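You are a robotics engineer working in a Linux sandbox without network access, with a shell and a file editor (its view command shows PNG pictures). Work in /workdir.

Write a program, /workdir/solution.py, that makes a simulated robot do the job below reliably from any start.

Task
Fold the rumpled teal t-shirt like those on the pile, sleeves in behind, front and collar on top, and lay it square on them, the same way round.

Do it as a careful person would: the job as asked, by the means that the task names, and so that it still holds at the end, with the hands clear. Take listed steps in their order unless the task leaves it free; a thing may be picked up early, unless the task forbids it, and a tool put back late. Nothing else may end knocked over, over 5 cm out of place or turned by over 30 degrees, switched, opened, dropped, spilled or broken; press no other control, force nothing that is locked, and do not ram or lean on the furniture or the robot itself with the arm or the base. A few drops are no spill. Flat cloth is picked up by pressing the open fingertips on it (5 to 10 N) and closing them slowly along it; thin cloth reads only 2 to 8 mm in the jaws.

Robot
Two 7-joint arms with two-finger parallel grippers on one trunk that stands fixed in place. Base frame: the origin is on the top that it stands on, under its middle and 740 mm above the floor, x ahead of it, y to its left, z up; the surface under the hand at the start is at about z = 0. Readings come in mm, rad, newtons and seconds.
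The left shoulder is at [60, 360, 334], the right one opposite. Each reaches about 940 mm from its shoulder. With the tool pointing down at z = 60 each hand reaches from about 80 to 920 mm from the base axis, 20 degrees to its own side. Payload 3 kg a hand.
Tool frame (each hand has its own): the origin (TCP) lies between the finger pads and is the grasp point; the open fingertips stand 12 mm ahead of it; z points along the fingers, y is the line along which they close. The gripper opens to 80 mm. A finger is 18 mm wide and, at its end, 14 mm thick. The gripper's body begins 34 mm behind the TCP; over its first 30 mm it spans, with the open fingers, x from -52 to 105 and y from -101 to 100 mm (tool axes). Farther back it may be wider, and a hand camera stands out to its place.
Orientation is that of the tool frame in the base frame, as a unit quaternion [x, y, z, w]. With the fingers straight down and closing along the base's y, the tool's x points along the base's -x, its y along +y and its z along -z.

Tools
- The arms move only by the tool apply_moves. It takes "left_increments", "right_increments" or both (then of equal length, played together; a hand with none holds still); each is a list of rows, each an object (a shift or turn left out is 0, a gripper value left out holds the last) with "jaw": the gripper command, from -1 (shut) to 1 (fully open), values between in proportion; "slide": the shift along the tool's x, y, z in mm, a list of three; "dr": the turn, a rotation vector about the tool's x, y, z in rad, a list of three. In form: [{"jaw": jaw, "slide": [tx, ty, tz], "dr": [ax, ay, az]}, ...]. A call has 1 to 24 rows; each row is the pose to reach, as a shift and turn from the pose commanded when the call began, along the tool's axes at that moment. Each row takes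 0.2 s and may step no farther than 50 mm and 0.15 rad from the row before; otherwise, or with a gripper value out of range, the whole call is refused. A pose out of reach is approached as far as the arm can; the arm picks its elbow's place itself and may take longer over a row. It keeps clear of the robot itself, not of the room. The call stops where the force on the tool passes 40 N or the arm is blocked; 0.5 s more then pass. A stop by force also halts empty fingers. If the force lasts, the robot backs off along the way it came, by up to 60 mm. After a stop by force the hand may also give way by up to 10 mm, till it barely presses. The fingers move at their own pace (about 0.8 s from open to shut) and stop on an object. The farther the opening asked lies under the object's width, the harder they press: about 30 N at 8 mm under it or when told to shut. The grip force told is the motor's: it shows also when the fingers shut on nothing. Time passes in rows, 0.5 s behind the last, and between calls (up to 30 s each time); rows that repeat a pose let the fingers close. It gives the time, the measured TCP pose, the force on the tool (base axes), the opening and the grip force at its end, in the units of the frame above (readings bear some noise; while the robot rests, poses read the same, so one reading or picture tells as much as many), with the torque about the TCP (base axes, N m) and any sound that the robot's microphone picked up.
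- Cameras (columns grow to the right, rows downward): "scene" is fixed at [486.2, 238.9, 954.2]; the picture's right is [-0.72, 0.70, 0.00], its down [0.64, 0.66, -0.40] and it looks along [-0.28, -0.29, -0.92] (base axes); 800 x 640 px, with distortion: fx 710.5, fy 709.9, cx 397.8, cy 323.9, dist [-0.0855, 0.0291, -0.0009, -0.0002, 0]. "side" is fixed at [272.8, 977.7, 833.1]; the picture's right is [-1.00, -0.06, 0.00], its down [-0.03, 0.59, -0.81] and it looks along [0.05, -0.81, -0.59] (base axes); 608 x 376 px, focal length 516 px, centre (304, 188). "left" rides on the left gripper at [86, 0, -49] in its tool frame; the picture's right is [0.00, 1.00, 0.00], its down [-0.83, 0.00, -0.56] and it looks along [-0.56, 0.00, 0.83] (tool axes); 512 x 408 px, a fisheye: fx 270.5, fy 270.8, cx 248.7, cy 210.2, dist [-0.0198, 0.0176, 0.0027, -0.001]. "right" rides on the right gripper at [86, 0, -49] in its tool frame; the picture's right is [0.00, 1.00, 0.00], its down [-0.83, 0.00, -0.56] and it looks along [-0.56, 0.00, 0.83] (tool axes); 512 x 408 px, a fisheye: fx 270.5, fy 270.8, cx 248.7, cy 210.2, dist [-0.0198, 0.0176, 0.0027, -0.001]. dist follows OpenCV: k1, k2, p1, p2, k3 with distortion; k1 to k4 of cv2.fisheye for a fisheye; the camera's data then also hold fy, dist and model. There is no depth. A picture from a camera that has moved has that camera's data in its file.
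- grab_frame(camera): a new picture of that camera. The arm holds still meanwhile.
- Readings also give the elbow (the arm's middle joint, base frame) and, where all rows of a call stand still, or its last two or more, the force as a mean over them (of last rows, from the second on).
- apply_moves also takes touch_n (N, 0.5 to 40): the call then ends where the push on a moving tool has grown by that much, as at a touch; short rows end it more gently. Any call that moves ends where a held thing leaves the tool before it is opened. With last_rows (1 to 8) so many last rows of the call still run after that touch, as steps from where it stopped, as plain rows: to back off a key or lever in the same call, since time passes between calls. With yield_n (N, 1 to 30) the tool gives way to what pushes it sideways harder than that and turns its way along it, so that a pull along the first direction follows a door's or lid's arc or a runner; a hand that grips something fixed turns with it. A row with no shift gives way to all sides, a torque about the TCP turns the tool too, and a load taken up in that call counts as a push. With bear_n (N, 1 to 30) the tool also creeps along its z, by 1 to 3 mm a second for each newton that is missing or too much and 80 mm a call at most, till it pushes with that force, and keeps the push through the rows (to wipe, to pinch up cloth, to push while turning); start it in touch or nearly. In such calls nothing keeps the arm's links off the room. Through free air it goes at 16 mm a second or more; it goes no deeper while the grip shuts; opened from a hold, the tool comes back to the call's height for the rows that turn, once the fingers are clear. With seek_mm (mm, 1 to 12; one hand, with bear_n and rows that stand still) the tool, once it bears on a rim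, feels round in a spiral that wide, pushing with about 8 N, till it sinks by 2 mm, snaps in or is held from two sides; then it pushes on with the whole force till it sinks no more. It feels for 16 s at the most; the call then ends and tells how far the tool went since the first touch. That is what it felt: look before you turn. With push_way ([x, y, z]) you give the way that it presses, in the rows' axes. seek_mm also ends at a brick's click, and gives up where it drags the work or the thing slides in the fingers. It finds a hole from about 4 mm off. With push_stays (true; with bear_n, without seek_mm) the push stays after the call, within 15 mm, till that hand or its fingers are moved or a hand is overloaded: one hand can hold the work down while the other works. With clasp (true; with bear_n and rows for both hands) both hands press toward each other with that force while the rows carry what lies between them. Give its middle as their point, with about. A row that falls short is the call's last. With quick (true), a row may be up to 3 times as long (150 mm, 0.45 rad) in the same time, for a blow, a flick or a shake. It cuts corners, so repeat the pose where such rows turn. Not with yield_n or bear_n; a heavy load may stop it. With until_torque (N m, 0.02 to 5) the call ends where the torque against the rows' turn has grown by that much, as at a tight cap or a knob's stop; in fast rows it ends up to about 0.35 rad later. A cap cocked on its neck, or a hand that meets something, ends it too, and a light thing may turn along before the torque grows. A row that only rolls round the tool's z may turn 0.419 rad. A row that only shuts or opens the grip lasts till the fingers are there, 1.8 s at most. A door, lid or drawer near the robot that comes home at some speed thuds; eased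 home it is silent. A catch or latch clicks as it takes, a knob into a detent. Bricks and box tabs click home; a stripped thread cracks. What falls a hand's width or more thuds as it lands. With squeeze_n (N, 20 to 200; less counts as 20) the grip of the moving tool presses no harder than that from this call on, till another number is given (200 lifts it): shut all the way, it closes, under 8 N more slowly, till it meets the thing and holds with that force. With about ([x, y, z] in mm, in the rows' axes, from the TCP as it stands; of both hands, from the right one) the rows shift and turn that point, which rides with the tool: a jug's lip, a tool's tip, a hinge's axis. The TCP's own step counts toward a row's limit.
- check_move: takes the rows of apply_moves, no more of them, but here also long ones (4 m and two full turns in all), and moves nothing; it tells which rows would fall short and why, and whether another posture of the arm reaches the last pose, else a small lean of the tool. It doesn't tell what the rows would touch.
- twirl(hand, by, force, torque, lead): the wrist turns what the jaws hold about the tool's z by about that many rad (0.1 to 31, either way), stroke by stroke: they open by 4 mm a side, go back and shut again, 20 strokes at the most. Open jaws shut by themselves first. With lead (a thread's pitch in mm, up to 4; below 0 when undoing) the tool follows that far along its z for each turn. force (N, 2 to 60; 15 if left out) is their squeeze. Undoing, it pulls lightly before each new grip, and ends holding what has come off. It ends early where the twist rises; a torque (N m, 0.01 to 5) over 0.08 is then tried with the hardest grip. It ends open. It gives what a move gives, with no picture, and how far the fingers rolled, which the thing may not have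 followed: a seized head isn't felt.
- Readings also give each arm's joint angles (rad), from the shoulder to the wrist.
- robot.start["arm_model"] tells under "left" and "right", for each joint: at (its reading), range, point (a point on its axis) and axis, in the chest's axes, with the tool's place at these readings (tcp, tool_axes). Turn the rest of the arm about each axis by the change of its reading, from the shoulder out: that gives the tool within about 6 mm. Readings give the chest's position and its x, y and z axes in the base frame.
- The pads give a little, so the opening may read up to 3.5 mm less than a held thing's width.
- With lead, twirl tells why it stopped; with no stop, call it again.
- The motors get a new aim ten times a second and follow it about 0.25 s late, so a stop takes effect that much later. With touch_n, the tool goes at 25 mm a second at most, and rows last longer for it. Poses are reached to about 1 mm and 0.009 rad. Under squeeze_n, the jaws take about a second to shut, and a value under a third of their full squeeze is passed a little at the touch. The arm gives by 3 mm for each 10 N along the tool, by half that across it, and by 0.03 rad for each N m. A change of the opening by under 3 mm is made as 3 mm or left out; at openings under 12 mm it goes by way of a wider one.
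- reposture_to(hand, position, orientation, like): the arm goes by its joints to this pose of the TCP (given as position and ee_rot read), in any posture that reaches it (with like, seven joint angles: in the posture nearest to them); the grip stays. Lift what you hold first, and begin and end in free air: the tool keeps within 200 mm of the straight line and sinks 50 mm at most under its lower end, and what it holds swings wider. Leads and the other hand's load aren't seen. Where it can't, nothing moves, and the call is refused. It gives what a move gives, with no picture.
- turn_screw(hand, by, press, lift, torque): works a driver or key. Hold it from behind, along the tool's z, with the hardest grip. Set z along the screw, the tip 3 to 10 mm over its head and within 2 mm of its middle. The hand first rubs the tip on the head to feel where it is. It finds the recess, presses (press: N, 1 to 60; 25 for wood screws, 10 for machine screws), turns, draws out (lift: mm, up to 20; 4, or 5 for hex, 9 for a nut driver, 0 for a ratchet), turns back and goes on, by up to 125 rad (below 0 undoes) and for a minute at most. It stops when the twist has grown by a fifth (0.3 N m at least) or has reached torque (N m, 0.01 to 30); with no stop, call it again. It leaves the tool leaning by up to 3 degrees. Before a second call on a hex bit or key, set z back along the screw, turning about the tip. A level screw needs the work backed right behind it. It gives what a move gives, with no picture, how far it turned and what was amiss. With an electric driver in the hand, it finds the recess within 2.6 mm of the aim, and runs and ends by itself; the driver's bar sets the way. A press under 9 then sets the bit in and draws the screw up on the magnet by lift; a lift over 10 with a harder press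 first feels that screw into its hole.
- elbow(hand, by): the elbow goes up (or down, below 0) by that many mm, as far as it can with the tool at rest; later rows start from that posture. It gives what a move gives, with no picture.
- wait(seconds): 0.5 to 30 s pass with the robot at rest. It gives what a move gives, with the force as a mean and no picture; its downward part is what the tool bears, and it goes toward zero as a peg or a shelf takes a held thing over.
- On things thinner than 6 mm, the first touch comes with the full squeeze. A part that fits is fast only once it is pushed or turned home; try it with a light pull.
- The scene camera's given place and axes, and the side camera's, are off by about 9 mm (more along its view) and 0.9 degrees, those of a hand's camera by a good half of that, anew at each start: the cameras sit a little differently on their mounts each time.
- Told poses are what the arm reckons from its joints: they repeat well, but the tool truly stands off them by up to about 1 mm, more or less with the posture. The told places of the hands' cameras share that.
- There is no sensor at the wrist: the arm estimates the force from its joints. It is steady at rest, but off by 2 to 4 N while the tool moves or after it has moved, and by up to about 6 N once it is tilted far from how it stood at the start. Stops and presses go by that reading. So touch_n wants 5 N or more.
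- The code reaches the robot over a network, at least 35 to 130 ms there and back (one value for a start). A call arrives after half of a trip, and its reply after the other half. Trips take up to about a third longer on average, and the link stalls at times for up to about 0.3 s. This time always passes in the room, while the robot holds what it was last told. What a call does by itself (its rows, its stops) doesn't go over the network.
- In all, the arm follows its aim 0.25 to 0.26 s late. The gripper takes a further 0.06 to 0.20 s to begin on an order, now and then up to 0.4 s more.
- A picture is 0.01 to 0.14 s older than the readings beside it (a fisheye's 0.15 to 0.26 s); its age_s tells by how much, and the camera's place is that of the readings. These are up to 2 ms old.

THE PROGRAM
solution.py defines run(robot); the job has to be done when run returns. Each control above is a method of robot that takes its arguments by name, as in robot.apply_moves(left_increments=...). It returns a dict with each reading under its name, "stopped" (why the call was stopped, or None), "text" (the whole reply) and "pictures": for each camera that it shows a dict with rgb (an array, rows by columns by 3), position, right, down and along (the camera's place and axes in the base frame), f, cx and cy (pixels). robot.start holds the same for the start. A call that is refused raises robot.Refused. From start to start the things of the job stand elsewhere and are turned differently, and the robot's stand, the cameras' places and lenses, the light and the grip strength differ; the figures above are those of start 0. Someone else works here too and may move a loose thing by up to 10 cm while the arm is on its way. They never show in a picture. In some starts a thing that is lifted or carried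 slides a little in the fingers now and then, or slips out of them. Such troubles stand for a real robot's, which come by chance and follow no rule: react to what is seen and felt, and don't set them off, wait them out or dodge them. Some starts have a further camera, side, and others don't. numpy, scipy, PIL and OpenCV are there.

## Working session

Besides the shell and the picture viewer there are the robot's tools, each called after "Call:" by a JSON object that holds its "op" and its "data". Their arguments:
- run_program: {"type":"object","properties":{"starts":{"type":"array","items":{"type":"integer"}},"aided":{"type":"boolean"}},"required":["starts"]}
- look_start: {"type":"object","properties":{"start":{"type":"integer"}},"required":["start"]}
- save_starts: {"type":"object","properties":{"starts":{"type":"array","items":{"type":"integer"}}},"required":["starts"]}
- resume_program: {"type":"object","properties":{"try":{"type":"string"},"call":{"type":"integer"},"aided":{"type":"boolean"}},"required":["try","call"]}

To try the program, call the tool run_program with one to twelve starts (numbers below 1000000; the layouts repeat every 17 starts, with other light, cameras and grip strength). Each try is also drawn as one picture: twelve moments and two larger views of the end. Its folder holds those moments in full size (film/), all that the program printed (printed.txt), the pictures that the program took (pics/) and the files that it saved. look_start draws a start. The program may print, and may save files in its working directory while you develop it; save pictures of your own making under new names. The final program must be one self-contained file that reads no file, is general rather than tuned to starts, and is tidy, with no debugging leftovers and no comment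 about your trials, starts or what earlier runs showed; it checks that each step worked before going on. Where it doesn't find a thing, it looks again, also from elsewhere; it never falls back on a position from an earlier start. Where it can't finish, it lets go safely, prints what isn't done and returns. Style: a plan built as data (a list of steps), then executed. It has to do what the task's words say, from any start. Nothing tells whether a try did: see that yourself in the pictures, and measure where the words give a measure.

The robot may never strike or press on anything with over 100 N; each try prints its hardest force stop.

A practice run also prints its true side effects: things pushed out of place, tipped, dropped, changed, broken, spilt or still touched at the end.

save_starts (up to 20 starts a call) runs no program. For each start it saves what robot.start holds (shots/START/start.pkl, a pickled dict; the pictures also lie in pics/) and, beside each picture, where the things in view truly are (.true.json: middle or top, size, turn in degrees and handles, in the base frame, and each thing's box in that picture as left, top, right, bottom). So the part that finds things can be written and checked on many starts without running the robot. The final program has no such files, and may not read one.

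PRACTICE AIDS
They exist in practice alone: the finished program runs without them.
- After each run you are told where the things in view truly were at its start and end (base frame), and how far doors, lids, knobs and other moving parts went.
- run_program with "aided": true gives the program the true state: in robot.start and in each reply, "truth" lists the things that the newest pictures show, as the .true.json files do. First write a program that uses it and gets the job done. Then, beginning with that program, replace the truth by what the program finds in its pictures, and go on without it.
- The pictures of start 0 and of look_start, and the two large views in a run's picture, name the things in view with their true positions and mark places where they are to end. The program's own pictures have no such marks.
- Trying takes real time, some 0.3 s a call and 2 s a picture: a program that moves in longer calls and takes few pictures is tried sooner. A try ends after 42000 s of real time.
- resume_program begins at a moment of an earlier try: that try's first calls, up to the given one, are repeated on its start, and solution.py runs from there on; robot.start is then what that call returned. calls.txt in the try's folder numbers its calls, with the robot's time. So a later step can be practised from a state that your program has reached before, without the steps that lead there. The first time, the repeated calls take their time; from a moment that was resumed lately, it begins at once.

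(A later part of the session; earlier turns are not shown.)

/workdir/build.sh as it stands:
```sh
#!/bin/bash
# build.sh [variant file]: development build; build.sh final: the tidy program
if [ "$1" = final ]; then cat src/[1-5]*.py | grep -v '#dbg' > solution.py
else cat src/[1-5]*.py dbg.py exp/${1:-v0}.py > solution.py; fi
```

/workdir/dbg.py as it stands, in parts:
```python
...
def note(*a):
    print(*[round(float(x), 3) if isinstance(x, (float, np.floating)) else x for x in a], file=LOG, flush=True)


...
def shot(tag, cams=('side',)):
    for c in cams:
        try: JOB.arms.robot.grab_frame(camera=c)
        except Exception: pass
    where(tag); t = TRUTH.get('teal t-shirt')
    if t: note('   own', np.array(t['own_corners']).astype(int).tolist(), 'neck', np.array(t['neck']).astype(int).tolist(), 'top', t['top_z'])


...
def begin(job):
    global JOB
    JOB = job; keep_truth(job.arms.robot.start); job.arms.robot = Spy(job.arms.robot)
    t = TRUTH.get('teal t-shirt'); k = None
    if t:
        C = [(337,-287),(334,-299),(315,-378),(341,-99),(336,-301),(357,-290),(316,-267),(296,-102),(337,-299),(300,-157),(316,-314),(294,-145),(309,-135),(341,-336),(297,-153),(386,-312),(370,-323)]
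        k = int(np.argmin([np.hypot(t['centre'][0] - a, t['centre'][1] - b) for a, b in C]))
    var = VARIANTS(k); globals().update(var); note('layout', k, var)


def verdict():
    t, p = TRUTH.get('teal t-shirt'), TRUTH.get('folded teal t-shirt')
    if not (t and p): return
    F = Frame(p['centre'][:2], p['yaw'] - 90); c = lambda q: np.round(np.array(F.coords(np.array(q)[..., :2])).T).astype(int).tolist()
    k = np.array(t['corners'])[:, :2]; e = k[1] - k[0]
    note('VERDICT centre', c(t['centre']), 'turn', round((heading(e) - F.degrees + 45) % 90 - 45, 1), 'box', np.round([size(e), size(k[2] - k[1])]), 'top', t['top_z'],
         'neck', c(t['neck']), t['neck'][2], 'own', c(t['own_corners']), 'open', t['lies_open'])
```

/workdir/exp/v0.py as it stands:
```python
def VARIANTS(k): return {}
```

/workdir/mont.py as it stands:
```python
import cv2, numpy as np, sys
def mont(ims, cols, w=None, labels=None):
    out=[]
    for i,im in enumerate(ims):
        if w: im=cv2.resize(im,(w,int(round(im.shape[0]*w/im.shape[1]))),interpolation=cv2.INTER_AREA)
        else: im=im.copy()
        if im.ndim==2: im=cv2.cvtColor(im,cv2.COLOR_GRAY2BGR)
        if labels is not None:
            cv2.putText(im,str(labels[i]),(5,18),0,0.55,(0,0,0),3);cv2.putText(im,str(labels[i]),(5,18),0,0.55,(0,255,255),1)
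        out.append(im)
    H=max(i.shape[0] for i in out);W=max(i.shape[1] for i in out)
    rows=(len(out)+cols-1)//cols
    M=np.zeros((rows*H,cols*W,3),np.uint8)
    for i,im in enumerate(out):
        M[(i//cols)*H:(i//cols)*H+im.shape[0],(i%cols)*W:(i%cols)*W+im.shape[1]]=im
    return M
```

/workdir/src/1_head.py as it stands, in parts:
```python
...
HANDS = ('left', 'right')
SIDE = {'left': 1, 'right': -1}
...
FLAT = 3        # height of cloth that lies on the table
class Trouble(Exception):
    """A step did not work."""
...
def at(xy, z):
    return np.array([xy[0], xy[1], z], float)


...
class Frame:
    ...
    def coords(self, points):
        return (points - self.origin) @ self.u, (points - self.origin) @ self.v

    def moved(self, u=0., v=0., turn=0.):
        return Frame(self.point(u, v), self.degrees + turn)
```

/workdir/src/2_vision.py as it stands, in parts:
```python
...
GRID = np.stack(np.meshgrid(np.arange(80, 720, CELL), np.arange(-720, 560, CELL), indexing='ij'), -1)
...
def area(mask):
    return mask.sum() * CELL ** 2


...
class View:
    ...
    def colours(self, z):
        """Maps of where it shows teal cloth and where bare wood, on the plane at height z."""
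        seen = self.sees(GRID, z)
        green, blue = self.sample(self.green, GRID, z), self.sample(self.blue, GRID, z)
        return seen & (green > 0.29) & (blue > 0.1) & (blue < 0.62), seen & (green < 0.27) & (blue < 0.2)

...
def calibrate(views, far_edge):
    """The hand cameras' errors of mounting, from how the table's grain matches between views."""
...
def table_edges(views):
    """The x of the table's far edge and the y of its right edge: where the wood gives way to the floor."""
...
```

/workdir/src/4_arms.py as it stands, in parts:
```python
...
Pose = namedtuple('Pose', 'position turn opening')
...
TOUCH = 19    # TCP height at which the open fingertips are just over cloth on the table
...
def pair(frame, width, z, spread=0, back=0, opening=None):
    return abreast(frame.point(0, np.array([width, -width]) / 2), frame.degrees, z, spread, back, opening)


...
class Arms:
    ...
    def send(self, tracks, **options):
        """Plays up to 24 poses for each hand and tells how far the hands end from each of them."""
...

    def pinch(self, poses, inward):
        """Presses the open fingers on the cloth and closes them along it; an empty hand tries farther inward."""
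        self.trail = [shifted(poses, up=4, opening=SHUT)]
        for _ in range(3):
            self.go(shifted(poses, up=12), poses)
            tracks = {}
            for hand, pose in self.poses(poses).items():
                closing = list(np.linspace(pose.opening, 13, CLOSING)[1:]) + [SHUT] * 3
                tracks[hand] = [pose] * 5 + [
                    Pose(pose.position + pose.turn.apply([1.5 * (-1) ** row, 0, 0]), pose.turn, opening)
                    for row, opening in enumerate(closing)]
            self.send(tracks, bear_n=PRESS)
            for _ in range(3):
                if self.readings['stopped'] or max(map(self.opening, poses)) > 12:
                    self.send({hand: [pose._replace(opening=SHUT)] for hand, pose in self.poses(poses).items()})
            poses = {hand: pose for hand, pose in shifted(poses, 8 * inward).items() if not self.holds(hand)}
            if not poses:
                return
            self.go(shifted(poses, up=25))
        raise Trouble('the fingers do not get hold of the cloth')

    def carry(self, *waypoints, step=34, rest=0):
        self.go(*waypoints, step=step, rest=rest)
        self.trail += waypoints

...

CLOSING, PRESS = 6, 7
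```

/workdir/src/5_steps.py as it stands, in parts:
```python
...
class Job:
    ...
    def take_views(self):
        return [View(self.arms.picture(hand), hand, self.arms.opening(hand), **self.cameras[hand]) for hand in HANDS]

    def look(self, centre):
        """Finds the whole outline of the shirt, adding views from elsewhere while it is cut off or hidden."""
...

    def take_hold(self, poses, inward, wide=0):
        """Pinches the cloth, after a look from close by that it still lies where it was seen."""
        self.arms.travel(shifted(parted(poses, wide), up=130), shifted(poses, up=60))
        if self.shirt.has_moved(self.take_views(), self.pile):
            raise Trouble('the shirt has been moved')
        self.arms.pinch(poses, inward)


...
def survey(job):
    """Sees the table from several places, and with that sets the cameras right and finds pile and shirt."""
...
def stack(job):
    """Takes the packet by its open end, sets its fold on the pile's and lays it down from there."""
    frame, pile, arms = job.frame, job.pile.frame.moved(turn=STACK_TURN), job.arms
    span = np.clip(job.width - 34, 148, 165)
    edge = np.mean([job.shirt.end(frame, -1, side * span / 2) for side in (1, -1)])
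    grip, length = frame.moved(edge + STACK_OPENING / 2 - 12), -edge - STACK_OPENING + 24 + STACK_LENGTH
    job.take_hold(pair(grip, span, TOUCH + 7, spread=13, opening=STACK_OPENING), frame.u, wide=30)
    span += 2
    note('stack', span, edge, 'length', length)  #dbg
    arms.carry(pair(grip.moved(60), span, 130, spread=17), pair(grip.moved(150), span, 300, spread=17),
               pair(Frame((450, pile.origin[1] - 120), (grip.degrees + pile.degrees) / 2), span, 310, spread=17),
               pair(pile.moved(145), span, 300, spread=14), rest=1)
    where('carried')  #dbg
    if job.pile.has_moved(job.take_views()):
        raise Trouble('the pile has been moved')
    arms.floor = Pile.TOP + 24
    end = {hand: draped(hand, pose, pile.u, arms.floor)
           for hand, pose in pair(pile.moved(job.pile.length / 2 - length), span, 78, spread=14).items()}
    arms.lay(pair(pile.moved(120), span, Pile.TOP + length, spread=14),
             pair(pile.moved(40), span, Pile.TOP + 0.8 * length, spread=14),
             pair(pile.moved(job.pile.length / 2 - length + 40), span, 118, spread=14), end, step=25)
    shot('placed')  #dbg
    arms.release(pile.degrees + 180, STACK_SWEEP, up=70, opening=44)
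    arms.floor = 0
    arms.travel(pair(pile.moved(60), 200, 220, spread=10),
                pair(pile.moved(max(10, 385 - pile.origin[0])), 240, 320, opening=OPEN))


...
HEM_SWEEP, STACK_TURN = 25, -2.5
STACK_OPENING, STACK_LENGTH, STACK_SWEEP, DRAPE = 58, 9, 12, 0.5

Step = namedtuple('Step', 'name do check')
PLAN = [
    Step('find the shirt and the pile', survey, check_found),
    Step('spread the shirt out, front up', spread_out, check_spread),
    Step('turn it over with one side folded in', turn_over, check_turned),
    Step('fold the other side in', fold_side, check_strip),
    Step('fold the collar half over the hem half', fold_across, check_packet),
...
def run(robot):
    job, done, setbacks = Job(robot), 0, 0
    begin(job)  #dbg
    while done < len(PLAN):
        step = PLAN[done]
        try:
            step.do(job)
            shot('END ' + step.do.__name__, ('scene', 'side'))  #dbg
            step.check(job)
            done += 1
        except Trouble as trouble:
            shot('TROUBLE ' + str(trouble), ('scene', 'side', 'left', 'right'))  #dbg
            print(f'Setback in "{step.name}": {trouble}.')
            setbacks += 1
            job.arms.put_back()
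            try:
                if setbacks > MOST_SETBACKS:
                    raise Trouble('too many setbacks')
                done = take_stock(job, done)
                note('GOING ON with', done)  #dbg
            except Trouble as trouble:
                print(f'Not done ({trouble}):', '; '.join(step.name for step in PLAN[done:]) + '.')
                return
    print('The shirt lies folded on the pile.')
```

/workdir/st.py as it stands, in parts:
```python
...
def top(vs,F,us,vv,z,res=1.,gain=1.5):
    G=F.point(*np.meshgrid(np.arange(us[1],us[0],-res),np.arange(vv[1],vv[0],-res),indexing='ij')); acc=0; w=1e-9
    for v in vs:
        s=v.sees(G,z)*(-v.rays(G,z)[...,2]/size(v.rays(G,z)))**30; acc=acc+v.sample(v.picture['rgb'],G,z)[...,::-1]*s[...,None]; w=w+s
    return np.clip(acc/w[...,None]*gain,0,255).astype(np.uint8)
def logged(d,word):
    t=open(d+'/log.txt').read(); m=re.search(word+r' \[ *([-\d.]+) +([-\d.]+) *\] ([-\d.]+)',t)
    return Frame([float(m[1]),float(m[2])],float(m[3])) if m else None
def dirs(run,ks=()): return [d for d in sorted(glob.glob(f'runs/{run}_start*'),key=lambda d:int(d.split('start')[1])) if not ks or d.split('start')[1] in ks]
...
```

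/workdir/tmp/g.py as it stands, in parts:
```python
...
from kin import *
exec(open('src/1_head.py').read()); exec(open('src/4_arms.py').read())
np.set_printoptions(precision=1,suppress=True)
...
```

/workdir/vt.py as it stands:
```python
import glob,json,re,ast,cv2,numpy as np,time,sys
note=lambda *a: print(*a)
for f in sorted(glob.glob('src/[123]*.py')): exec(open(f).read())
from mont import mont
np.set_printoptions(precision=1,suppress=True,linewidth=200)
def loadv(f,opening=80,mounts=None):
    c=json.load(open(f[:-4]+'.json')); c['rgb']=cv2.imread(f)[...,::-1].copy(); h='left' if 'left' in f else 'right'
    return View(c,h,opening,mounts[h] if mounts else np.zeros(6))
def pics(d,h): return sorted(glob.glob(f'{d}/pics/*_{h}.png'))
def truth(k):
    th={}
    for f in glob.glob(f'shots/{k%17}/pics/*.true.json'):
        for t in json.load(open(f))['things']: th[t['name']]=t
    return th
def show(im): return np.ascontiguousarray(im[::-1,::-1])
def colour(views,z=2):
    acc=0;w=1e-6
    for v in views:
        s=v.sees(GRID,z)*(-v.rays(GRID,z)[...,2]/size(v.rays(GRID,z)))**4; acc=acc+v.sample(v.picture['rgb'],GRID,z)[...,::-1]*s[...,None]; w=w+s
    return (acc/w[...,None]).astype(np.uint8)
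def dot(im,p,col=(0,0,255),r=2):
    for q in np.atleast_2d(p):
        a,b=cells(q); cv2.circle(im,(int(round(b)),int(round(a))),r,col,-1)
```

View /workdir/tmp/a.png

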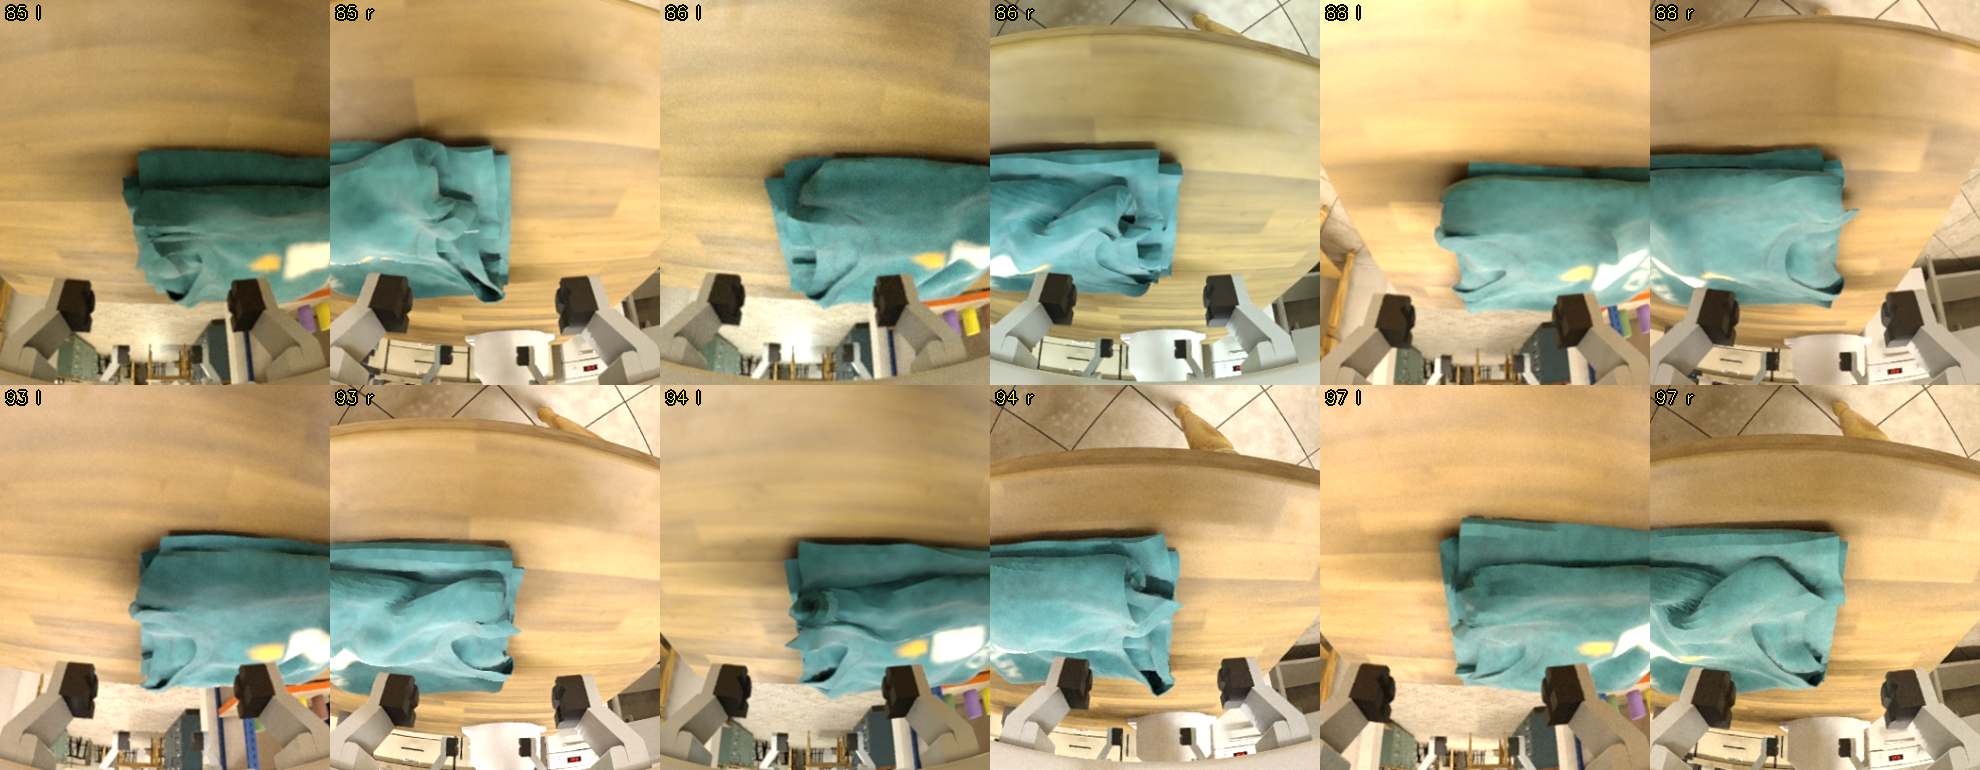

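```bash
cd /workdir && cp -r src tmp/src011 && python - <<'E'
import re
p='src/4_arms.py'; s=open(p).read()
s=s.replace('''    def pinch(self, poses, inward):
        """Presses the open fingers on the cloth and closes them along it; an empty hand tries farther inward."""
''','''    def pinch(self, poses, inward, follow=0, press=7):
        """Presses the open fingers on the cloth and closes them along it; an empty hand tries farther inward.

        With follow = 1 the hands go inward as they close, so that the inner fingers stay where they are.
        """
''')
s=s.replace('''                tracks[hand] = [pose] * 5 + [
                    Pose(pose.position + pose.turn.apply([1.5 * (-1) ** row, 0, 0]), pose.turn, opening)
                    for row, opening in enumerate(closing)]
            self.send(tracks, bear_n=PRESS)''','''                tracks[hand] = [pose] * 5 + [
                    Pose(pose.position + pose.turn.apply([1.5 * (-1) ** row, 0, 0])
                         + at(inward * follow * (pose.opening - max(opening, 6)) / 2, 0), pose.turn, opening)
                    for row, opening in enumerate(closing)]
            self.send(tracks, bear_n=press)''')
s=s.replace("CLOSING, PRESS = 6, 7","CLOSING = 6")
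open(p,'w').write(s)
p='src/5_steps.py'; s=open(p).read()
s=s.replace("def take_hold(self, poses, inward, wide=0):","def take_hold(self, poses, inward, wide=0, **how):").replace("self.arms.pinch(poses, inward)","self.arms.pinch(poses, inward, **how)")
s=s.replace('''    span = np.clip(job.width - 34, 148, 165)
    edge =''','''    span = STACK_SPAN
    edge =''')
s=s.replace('''    grip, length = frame.moved(edge + STACK_OPENING / 2 - 12), -edge - STACK_OPENING + 24 + STACK_LENGTH
    job.take_hold(pair(grip, span, TOUCH + 7, spread=13, opening=STACK_OPENING), frame.u, wide=30)
''','''    grip, length = frame.moved(edge + STACK_OPENING / 2 - STACK_OUT), -edge - STACK_OPENING + STACK_OUT + 12 + STACK_LENGTH
    job.take_hold(pair(grip.moved(-0.2 * STACK_LEAN), span, TOUCH + 7, spread=STACK_SPREAD, back=STACK_LEAN, opening=STACK_OPENING), frame.u, wide=30,
                  follow=FOLLOW, press=STACK_PRESS)
''')
s=s.replace('''    arms.carry(pair(grip.moved(60), span, 130, spread=17), pair(grip.moved(150), span, 300, spread=17),''','''    if PEEK:  #dbg
        arms.carry(pair(grip.moved(25 + 30 * FOLLOW), span, 65, spread=17)); shot('peek1', HANDS)  #dbg
        arms.carry(pair(grip.moved(60 + 30 * FOLLOW), span, 110, spread=17)); shot('peek2', HANDS)  #dbg
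    arms.carry(pair(grip.moved(60 + 30 * FOLLOW), span, 130, spread=17), pair(grip.moved(150), span, 300, spread=17),''')
s=s.replace('''STACK_OPENING, STACK_LENGTH, STACK_SWEEP, DRAPE = 58, 9, 12, 0.5
''','''STACK_OPENING, STACK_LENGTH, STACK_SWEEP, DRAPE = 66, 9, 12, 0.5
STACK_SPAN, STACK_OUT, STACK_LEAN, STACK_SPREAD, FOLLOW, STACK_PRESS = 146, 8, 6, 14, 0, 9
PEEK = True  #dbg
''')
s=s.replace("    begin(job)  #dbg\n","    done = begin(job)  #dbg\n")
open(p,'w').write(s)
s=open('dbg.py').read()
s=s.replace('''    var = VARIANTS(k); globals().update(var); note('layout', k, var)
''','''    var = VARIANTS(k); globals().update(var); note('layout', k, var)
    if job.arms.readings['t'] > 1:
        job.pile = True; survey(job); job.look(job.shirt.centre); PLAN[RESUME - 1].check(job)
        return RESUME
    return 0


RESUME = 5
''')
open('dbg.py','w').write(s)
E
./build.sh v0; cat mk_check.sh; ./mk_check.sh 0 7 2>&1 | tail -12 | cut -c1-220
```

```text
#!/bin/bash
python mock.py "$@" | python -c "
import sys,re
for l in sys.stdin:
    w=re.findall(r'\((\d+), \[([^\]]*)\]',l); w=[(n,[float(x) for x in v.split(',')]) for n,v in w]
    print(l[:22].split('(')[0].strip() if l[0].isdigit() else l.strip(),[(n,v) for n,v in w if max(v[:2])>3 or v[3]<5 or v[4]<4], 'arms',[(n,v[2]) for n,v in w if v[2]<0])"
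The shirt lies folded on the pile. [] arms []
0 t 98 stage 5 [] arms [('27', -18.0), ('28', -34.0), ('29', -34.0), ('30', -20.0)]
The shirt lies folded on the pile. [] arms []
7 t 99 stage 5 [] arms [('27', -28.0), ('28', -49.0), ('29', -52.0), ('30', -38.0), ('31', -1.0), ('43', -8.0), ('44', -8.0)]
```

Call:
{"op": "resume_program", "data": {"try": "011_start88", "call": 70, "aided": true}}

```text
start 88: the program ran to its end; ended at 125 s after 36 calls; force stops 0; side effects: none; picture: runs/012_start88/film.png
truly, at the start (base frame, mm): teal t-shirt middle [341.0, -99.0, 11.0], its own corners (two of the hem, then the upper outer ends) [[453.0, 7.0, 2.0], [494.0, -257.0, 2.0], [212.0, -203.0, 3.0], [370.0, 97.0, 1.0]], the middle of its top edge [224.0, -70.0, 3.0], 55% lying open; folded teal t-shirt middle [322.0, 339.0, 31.0], turned 95.0 degrees; candle tin middle [480.0, 580.0, 10.0], turned 100.0 degrees; folded blue t-shirt middle [310.0, 331.0, 10.0], turned 93.0 degrees; wax bar middle [360.0, 570.0, 9.0], turned 82.0 degrees
truly, at the end (base frame, mm): teal t-shirt middle [329.0, 337.0, 54.0], its own corners (two of the hem, then the upper outer ends) [[240.0, 283.0, 56.0], [232.0, 350.0, 52.0], [301.0, 291.0, 55.0], [329.0, 339.0, 49.0]], the middle of its top edge [223.0, 324.0, 43.0], 27% lying open; folded teal t-shirt middle [322.0, 339.0, 31.0], turned 95.0 degrees; wax bar middle [360.0, 570.0, 9.0], turned 82.0 degrees; folded blue t-shirt middle [310.0, 331.0, 10.0], turned 93.0 degrees; candle tin middle [480.0, 580.0, 10.0], turned 100.0 degrees; green mailer left inner wall middle [455.0, 706.0, 2.0], turned to -0.0 degrees (shut 90.0, open 0.0); green mailer left wall top middle [455.0, 740.0, 2.0],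 turned to -0.0 degrees (shut 90.0, open 0.0)
truly, parts that move: green mailer left lid wing turns from 90 (shut) to 0 (open) degrees: 0 at the start, 0 to 0 on the way, 0 at the end; green mailer left inner wall turns from 90 (shut) to 0 (open) degrees: -0 at the start, -0 to -0 on the way, -0 at the end; green mailer left wall top turns from 90 (shut) to 0 (open) degrees: -0 at the start, -0 to -0 on the way, -0 at the end
The shirt lies folded on the pile.
```

Call:
{"op": "resume_program", "data": {"try": "011_start85", "call": 70, "aided": true}}

```text
start 85: the program ran to its end; ended at 131 s after 35 calls; force stops 0; side effects: none; picture: runs/013_start85/film.png
truly, at the start (base frame, mm): teal t-shirt middle [337.0, -287.0, 11.0], its own corners (two of the hem, then the upper outer ends) [[394.0, -145.0, 2.0], [542.0, -366.0, 2.0], [263.0, -436.0, 3.0], [280.0, -98.0, 1.0]], the middle of its top edge [219.0, -310.0, 3.0], 55% lying open; folded teal t-shirt middle [388.0, 212.0, 31.0], turned 118.0 degrees; folded blue t-shirt middle [382.0, 207.0, 10.0], turned 115.0 degrees
truly, at the end (base frame, mm): teal t-shirt middle [393.0, 214.0, 55.0], its own corners (two of the hem, then the upper outer ends) [[322.0, 132.0, 52.0], [283.0, 189.0, 51.0], [406.0, 165.0, 67.0], [418.0, 206.0, 46.0]], the middle of its top edge [314.0, 154.0, 56.0], 27% lying open; folded teal t-shirt middle [388.0, 212.0, 31.0], turned 118.0 degrees; folded blue t-shirt middle [382.0, 207.0, 10.0], turned 115.0 degrees; wax bar middle [360.0, 470.0, 9.0], turned 82.0 degrees; candle tin middle [480.0, 480.0, 10.0], turned 100.0 degrees; green mailer left inner wall middle [455.0, 606.0, 2.0], turned to -0.0 degrees (shut 90.0, open 0.0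)
truly, parts that move: green mailer left inner wall turns from 90 (shut) to 0 (open) degrees: -0 at the start, -0 to -0 on the way, -0 at the end; green mailer left wall top turns from 90 (shut) to 0 (open) degrees: -0 at the start, -0 to -0 on the way, -0 at the end; green mailer left outer wall turns from 90 (shut) to 0 (open) degrees: -0 at the start, -0 to -0 on the way, -0 at the end
The shirt lies folded on the pile.
```

Call:
{"op": "resume_program", "data": {"try": "011_start94", "call": 70, "aided": true}}

```text
start 94: the program ran to its end; ended at 125 s after 36 calls; force stops 0; side effects: none; picture: runs/014_start94/film.png
truly, at the start (base frame, mm): teal t-shirt middle [300.0, -157.0, 11.0], its own corners (two of the hem, then the upper outer ends) [[392.0, -34.0, 2.0], [478.0, -286.0, 2.0], [191.0, -283.0, 3.0], [295.0, 40.0, 1.0]], the middle of its top edge [180.0, -149.0, 3.0], 55% lying open; folded teal t-shirt middle [303.0, 164.0, 31.0], turned 58.0 degrees
truly, at the end (base frame, mm): teal t-shirt middle [306.0, 152.0, 55.0], its own corners (two of the hem, then the upper outer ends) [[197.0, 168.0, 52.0], [247.0, 253.0, 54.0], [278.0, 104.0, 56.0], [310.0, 132.0, 46.0]], the middle of its top edge [220.0, 207.0, 46.0], 28% lying open; folded teal t-shirt middle [303.0, 164.0, 31.0], turned 58.0 degrees; folded blue t-shirt middle [294.0, 162.0, 10.0], turned 55.0 degrees; candle tin middle [430.0, 530.0, 10.0], turned 100.0 degrees
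truly, parts that move: green mailer left inner wall turns from 90 (shut) to 0 (open) degrees: -0 at the start, -0 to -0 on the way, -0 at the end
The shirt lies folded on the pile.
```

```bash
cd /workdir; ls -t runs | head -4
```

```text
014_start94
013_start85
012_start88
011_start101
```

```bash
cd /workdir
cat > res.py <<'E'
"""res.py dirs...: peek / carried / end pictures of resumed stack runs"""
import sys,glob,cv2,numpy as np,os
from st import *
ims=[];lab=[]
for n in sys.argv[1:]:
    d=glob.glob(f'runs/{n}_start*')[0]
    txt=open(d+'/log.txt').read()
    print(n,*[l[:110] for l in txt.split('\n') if any(w in l for w in('pinched','VERDICT','laid on','NOTE','TROUBLE'))],sep='\n   ')
    L,R=pics(d,'left'),pics(d,'right')
    for i in (-4,-3,-2):
        for f in (L[i],R[i]): ims.append(np.clip(cv2.imread(f)[:,80:430]*1.3,0,255).astype(np.uint8)); lab.append(n+' '+os.path.basename(f)[:5])
    vs=[loadv(p) for h in HANDS for p in pics(d,h)[-9:-6]]; m=calibrate(vs,table_edges(vs)[0])
    vs=[loadv(L[-1],80,m),loadv(R[-1],80,m)]
    F=logged(d,'pile'); im=top(vs,F,(-150,150),(-140,140),58,0.8)
    cv2.rectangle(im,(int(51/.8),int(40/.8)),(int(229/.8),int(260/.8)),(0,0,255),1); ims.append(im); lab.append(d[-10:])
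cv2.imwrite('tmp/a.png',mont(ims,7,280,lab))
E
ls runs/012_start88/pics | grep png | tr '\n' ' '; python res.py 012 013 014
```

```text
086_left.png 087_right.png 089_left.png 090_right.png 092_left.png 093_right.png 096_left.png 097_right.png 099_left.png 100_right.png 105_left.png 106_right.png 108_left.png 109_right.png 113_left.png 114_right.png 116_side.png 121_scene.png 122_side.png 123_left.png 124_right.png 012
   [107.4 r973 c17] pinched | l [386, -314, 20] Fz10 o9.7 | r [526, -312, 20] Fz9 o8.3 | q [0.8, 1.2, 0.5, 1.2, -
   VERDICT centre [7, -3] turn 2.9 box [190. 198.] top 76.0 neck [-100, -6] 43.0 own [[-87, -49], [-89, 19], [-25
   laid on pile: height 66 candle 22.13 7.57 turn 2.368 overhang 16.476
013
   [109.9 r1252 c17] pinched | l [374, -299, 18] Fz9 o9.8 | r [515, -297, 22] Fz9 o7.5 | q [0.9, 1.1, 0.3, 1.3, -
   VERDICT centre [5, -1] turn 4.1 box [186. 200.] top 81.0 neck [-93, -16] 56.0 own [[-96, -40], [-104, 29], [-6
   laid on pile: height 72 candle 24.426 9.798 turn 9.728 overhang 14.099
014
   [107.2 r1043 c17] pinched | l [353, -302, 17] Fz8 o7.4 | r [493, -299, 20] Fz7 o8.7 | q [1.2, 1.0, 0.0, 1.4, -
   VERDICT centre [9, -9] turn -2.9 box [178. 195.] top 86.0 neck [-93, -8] 46.0 own [[-92, -53], [-95, 46], [11,
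   laid on pile: height 66 candle 32.045 2.065 turn 2.812 overhang 18.641
```

View /workdir/tmp/a.png

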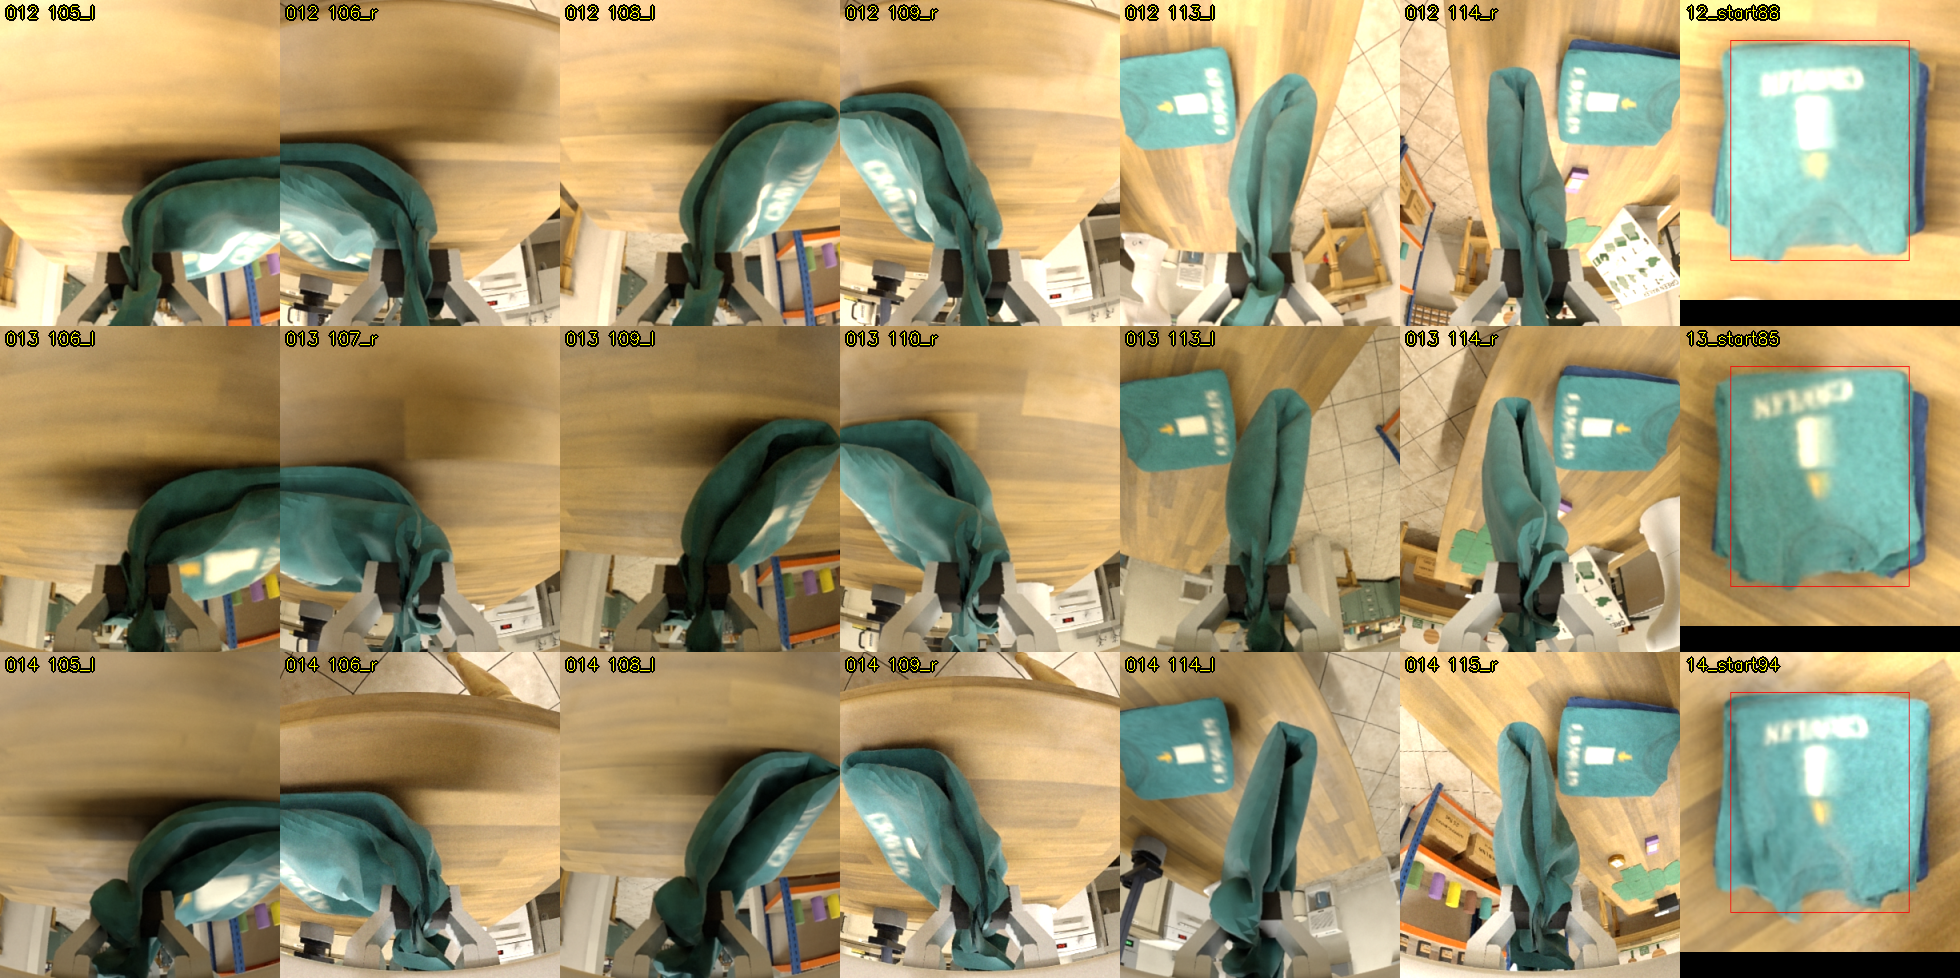

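```bash
cd /workdir && python - <<'E'
p='src/5_steps.py'; s=open(p).read()
a=s.index("    if PEEK:"); b=s.index("    arms.carry(pair(grip.moved(60 + 30")
s=s[:a]+'''    arms.carry(pair(grip.moved(35), span, 65, spread=17), rest=1)
    u, v = frame.coords(GRID)
    for view in job.take_views():
        left_behind = view.colours(FLAT)[0] & (np.abs(u - edge + 5) < 20) & (np.abs(SIDE[view.hand] * v - 70) < 25)
        note('left behind', area(left_behind))  #dbg
        if area(left_behind) > 200:
            raise Trouble('the fingers have not caught all layers')
'''+s[b:]
s=s.replace("grip.moved(60 + 30 * FOLLOW), span, 130","grip.moved(70), span, 130")
s=s.replace("PEEK = True  #dbg\n","")
s=s.replace('''    frame, pile, arms = job.frame, job.pile.frame.moved(turn=STACK_TURN), job.arms
''','''    frame, pile, arms = job.frame, job.pile.frame.moved(turn=STACK_TURN), job.arms
    hook('stack')  #dbg
''')
open(p,'w').write(s)
open('dbg.py','a').write('''

HOOKS, COUNT = {}, {}


def hook(name):
    COUNT[name] = COUNT.get(name, 0) + 1
    what = HOOKS.get((name, COUNT[name]))
    if what is not None:
        note('HOOK', name, COUNT[name])
        what() if callable(what) else globals().update(what)
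''')
open('exp/v4.py','w').write('''
def VARIANTS(k):
    HOOKS[('stack', 1)] = dict(STACK_OPENING=54, STACK_OUT=14, STACK_LEAN=-3, STACK_PRESS=5, STACK_SPAN=152)
    HOOKS[('stack', 2)] = dict(STACK_OPENING=66, STACK_OUT=8, STACK_LEAN=6, STACK_PRESS=9, STACK_SPAN=146)
    return dict(STACK_SWEEP=22)
''')
E
./build.sh v4
```

```text
(no output)
```

Call:
{"op": "resume_program", "data": {"try": "011_start88", "call": 70, "aided": true}}

```text
start 88: the program ran to its end; ended at 148 s after 58 calls; force stops 0; side effects: none; picture: runs/015_start88/film.png
truly, at the start (base frame, mm): teal t-shirt middle [341.0, -99.0, 11.0], its own corners (two of the hem, then the upper outer ends) [[453.0, 7.0, 2.0], [494.0, -257.0, 2.0], [212.0, -203.0, 3.0], [370.0, 97.0, 1.0]], the middle of its top edge [224.0, -70.0, 3.0], 55% lying open; folded teal t-shirt middle [322.0, 339.0, 31.0], turned 95.0 degrees; candle tin middle [480.0, 580.0, 10.0], turned 100.0 degrees; folded blue t-shirt middle [310.0, 331.0, 10.0], turned 93.0 degrees; wax bar middle [360.0, 570.0, 9.0], turned 82.0 degrees
truly, at the end (base frame, mm): teal t-shirt middle [326.0, 337.0, 54.0], its own corners (two of the hem, then the upper outer ends) [[243.0, 281.0, 59.0], [231.0, 349.0, 53.0], [305.0, 290.0, 55.0], [324.0, 334.0, 49.0]], the middle of its top edge [224.0, 326.0, 46.0], 27% lying open; folded teal t-shirt middle [322.0, 339.0, 31.0], turned 95.0 degrees; wax bar middle [360.0, 570.0, 9.0], turned 82.0 degrees; folded blue t-shirt middle [310.0, 331.0, 10.0], turned 93.0 degrees; candle tin middle [480.0, 580.0, 10.0], turned 100.0 degrees; green mailer left inner wall middle [455.0, 706.0, 2.0], turned to -0.0 degrees (shut 90.0, open 0.0); green mailer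 left wall top middle [455.0, 740.0, 2.0], turned to -0.0 degrees (shut 90.0, open 0.0)
truly, parts that move: green mailer left inner wall turns from 90 (shut) to 0 (open) degrees: -0 at the start, -0 to -0 on the way, -0 at the end; green mailer left lid wing turns from 90 (shut) to 0 (open) degrees: 0 at the start, 0 to 0 on the way, 0 at the end; green mailer left wall top turns from 90 (shut) to 0 (open) degrees: -0 at the start, -0 to -0 on the way, -0 at the end
Setback in "lay it on the pile": the fingers have not caught all layers.
The shirt lies folded on the pile.
```

Call:
{"op": "resume_program", "data": {"try": "011_start85", "call": 70, "aided": true}}

```text
start 85: the program ran to its end; ended at 158 s after 60 calls; force stops 0; side effects: none; picture: runs/016_start85/film.png
truly, at the start (base frame, mm): teal t-shirt middle [337.0, -287.0, 11.0], its own corners (two of the hem, then the upper outer ends) [[394.0, -145.0, 2.0], [542.0, -366.0, 2.0], [263.0, -436.0, 3.0], [280.0, -98.0, 1.0]], the middle of its top edge [219.0, -310.0, 3.0], 55% lying open; folded teal t-shirt middle [388.0, 212.0, 31.0], turned 118.0 degrees; folded blue t-shirt middle [382.0, 207.0, 10.0], turned 115.0 degrees
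truly, at the end (base frame, mm): teal t-shirt middle [387.0, 218.0, 56.0], its own corners (two of the hem, then the upper outer ends) [[314.0, 145.0, 49.0], [287.0, 195.0, 46.0], [403.0, 169.0, 64.0], [408.0, 208.0, 46.0]], the middle of its top edge [305.0, 158.0, 58.0], 27% lying open; folded teal t-shirt middle [388.0, 212.0, 31.0], turned 118.0 degrees; folded blue t-shirt middle [382.0, 207.0, 10.0], turned 115.0 degrees; wax bar middle [360.0, 470.0, 9.0], turned 82.0 degrees; candle tin middle [480.0, 480.0, 10.0], turned 100.0 degrees; green mailer left inner wall middle [455.0, 606.0, 2.0], turned to -0.0 degrees (shut 90.0, open 0.0)
truly, parts that move: green mailer left inner wall turns from 90 (shut) to 0 (open) degrees: -0 at the start, -0 to -0 on the way, -0 at the end; green mailer left wall top turns from 90 (shut) to 0 (open) degrees: -0 at the start, -0 to -0 on the way, -0 at the end; green mailer left outer wall turns from 90 (shut) to 0 (open) degrees: -0 at the start, -0 to -0 on the way, -0 at the end; green mailer left back ear turns from 90 (shut) to 0 (open) degrees: 0 at the start, 0 to 0 on the way, 0 at the end; green mailer left lid wing turns from 90 (shut) to 0 (open) degrees: 0 at the start, 0 to 0 on the way, 0 at the end; green mailer left front ear turns from 90 (shut) to 0 (open) degrees: -0 at the start, -0 to -0 on the way, -0 at the end
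Setback in "lay it on the pile": the fingers have not caught all layers.
The shirt lies folded on the pile.
```

```bash
cd /workdir; for d in runs/015* runs/016*; do grep -v '  pic\|own\b.*neck' $d/log.txt | cut -c1-130; grep VERD $d/log.txt; done
```

```text
layout 15 {'STACK_SWEEP': 22}
table 606.0 -418.0 pile [323.8 337.8] 6.66 218.18 178.758
packet [ 453.3 -139.3] 90.324 length 202.312 width 190.738 print 4816.0 area 37128.0
HOOK stack 1
moved? 0.0
[106.0 r113 c17] pinched | l [382, -323, 21] Fz5 o6.1 | r [529, -322, 23] Fz4 o4.7 | q [0.8, 1.1, 0.5, 1.3, -0.9, 0.8, 1.6] [0.6, 
stack 154 -196.566 length 177.566
left behind 1172.0
[107.6 r158 c24] TROUBLE the fingers have not caught all layers | l [378, -288, 62] Fz-1 o5.4 | r [530, -288, 63] Fz0 o4.7 | q [0.
packet [ 456.6 -155.8] 89.248 length 204.736 width 192.381 print 4300.0 area 37200.0
GOING ON with 5
HOOK stack 2
moved? 0.0
[129.8 r357 c39] pinched | l [387, -328, 20] Fz8 o9.4 | r [526, -328, 21] Fz9 o8.3 | q [1.1, 1.1, 0.1, 1.1, -0.5, 0.9, 1.4] [0.7, 
stack 148 -196.547 length 159.547
left behind 0.0
left behind 0.0
[132.2 r437 c45] peek2 | l [382, -266, 110] Fz-1 o8.6 | r [528, -268, 109] Fz1 o7.9 | q [1.1, 0.7, 0.1, 1.7, -0.5, 0.7, 1.5] [0.8,
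[139.2 r657 c47] carried | l [465, 417, 300] Fz-1 o8.3 | r [471, 270, 300] Fz1 o7.6 | q [0.9, -0.8, -1.1, 2.5, -0.5, 1.1, -1.3] [1
pile moved? 0.0
[143.1 r812 c51] placed | l [279, 408, 86] Fz-1 o8.3 | r [276, 260, 79] Fz1 o7.6 | q [0.9, -0.6, -1.6, 2.9, -0.6, 0.9, -1.5] [1.7,
[147.6 r863 c56] END stack | l [381, 459, 319] Fz-2 o79.9 | r [391, 219, 320] Fz2 o79.6 | q [0.6, -0.9, -0.8, 2.7, -0.6, 1.3, -1.3
VERDICT centre [4, -2] turn 2.9 box [190. 193.] top 74.0 neck [-99, -4] 46.0 own [[-84, -51], [-90, 18], [-21, -47], [2, -5]] open
laid on pile: height 66 candle 18.269 9.14 turn 2.382 overhang 13.886
VERDICT centre [4, -2] turn 2.9 box [190. 193.] top 74.0 neck [-99, -4] 46.0 own [[-84, -51], [-90, 18], [-21, -47], [2, -5]] open 0.27
layout 15 {'STACK_SWEEP': 22}
table 608.0 -520.0 pile [388.3 210.5] 28.349 218.554 178.28
packet [ 440.  -120.7] 90.897 length 204.997 width 183.38 print 4384.0 area 37108.0
HOOK stack 1
moved? 0.0
[108.5 r127 c17] pinched | l [369, -309, 21] Fz3 o2.5 | r [517, -306, 24] Fz3 o0.0 | q [0.9, 1.0, 0.4, 1.4, -0.8, 0.7, 1.7] [0.4, 
[114.1 r238 c20] pinched | l [369, -309, 21] Fz3 o2.5 | r [518, -298, 24] Fz4 o5.0 | q [0.9, 1.0, 0.4, 1.4, -0.8, 0.7, 1.7] [0.4, 
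stack 154 -199.914 length 180.914
left behind 1268.0
[115.3 r277 c27] TROUBLE the fingers have not caught all layers | l [366, -273, 64] Fz2 o2.5 | r [518, -271, 65] Fz-2 o4.8 | q [0.
packet [ 464.5 -142.2] 83.796 length 203.371 width 190.21 print 4532.0 area 37668.0
GOING ON with 5
HOOK stack 2
moved? 0.0
[139.3 r535 c42] pinched | l [378, -309, 20] Fz8 o7.8 | r [516, -323, 20] Fz8 o7.2 | q [1.1, 1.0, 0.1, 1.3, -0.4, 0.8, 1.3] [0.6, 
stack 148 -199.932 length 162.932
left behind 0.0
left behind 0.0
[142.6 r599 c48] peek2 | l [379, -249, 110] Fz0 o7.5 | r [525, -265, 110] Fz1 o7.0 | q [1.1, 0.6, 0.0, 1.8, -0.5, 0.6, 1.4] [0.8, 
[148.4 r716 c49] carried | l [486, 340, 302] Fz1 o7.2 | r [552, 207, 298] Fz1 o6.8 | q [0.9, -0.6, -0.9, 2.6, -0.3, 0.9, -0.8] [1.
pile moved? 0.0
[152.6 r831 c53] placed | l [312, 256, 79] Fz1 o7.2 | r [372, 122, 79] Fz1 o6.8 | q [1.5, -0.2, -1.3, 3.0, 0.1, 0.5, -1.0] [1.3, 0
[157.6 r880 c58] END stack | l [346, 324, 320] Fz-1 o80.0 | r [451, 106, 319] Fz0 o79.8 | q [0.7, -1.0, -0.5, 2.8, -0.5, 1.3, -0.6
VERDICT centre [2, 6] turn 2.3 box [186. 185.] top 78.0 neck [-99, -9] 58.0 own [[-97, -24], [-97, 32], [-7, -45], [16, -13]] open
laid on pile: height 72 candle 15.615 12.918 turn 8.648 overhang 15.775
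VERDICT centre [2, 6] turn 2.3 box [186. 185.] top 78.0 neck [-99, -9] 58.0 own [[-97, -24], [-97, 32], [-7, -45], [16, -13]] open 0.27
```

```bash
cd /workdir && sed -i "/shot('peek2'/d" src/5_steps.py && grep -n "peek" src/5_steps.py; python - <<'E'
import glob,cv2,numpy as np
from mont import mont
ims=[];lab=[]
for n in ('012','015','013','016','014','011_start93'):
    d=glob.glob(f'runs/{n}*')[0]
    for h in ('left','right'):
        f=sorted(glob.glob(d+f'/pics/*_{h}.png'))[-1]; im=cv2.imread(f)[90:290,130:370]
        ims.append(np.clip(cv2.resize(im,None,fx=2,fy=2,interpolation=cv2.INTER_CUBIC)*1.2,0,255).astype(np.uint8)); lab.append(n+h)
cv2.imwrite('tmp/a.png',mont(ims,4,None,lab))
E
```

```text
(no output)
```

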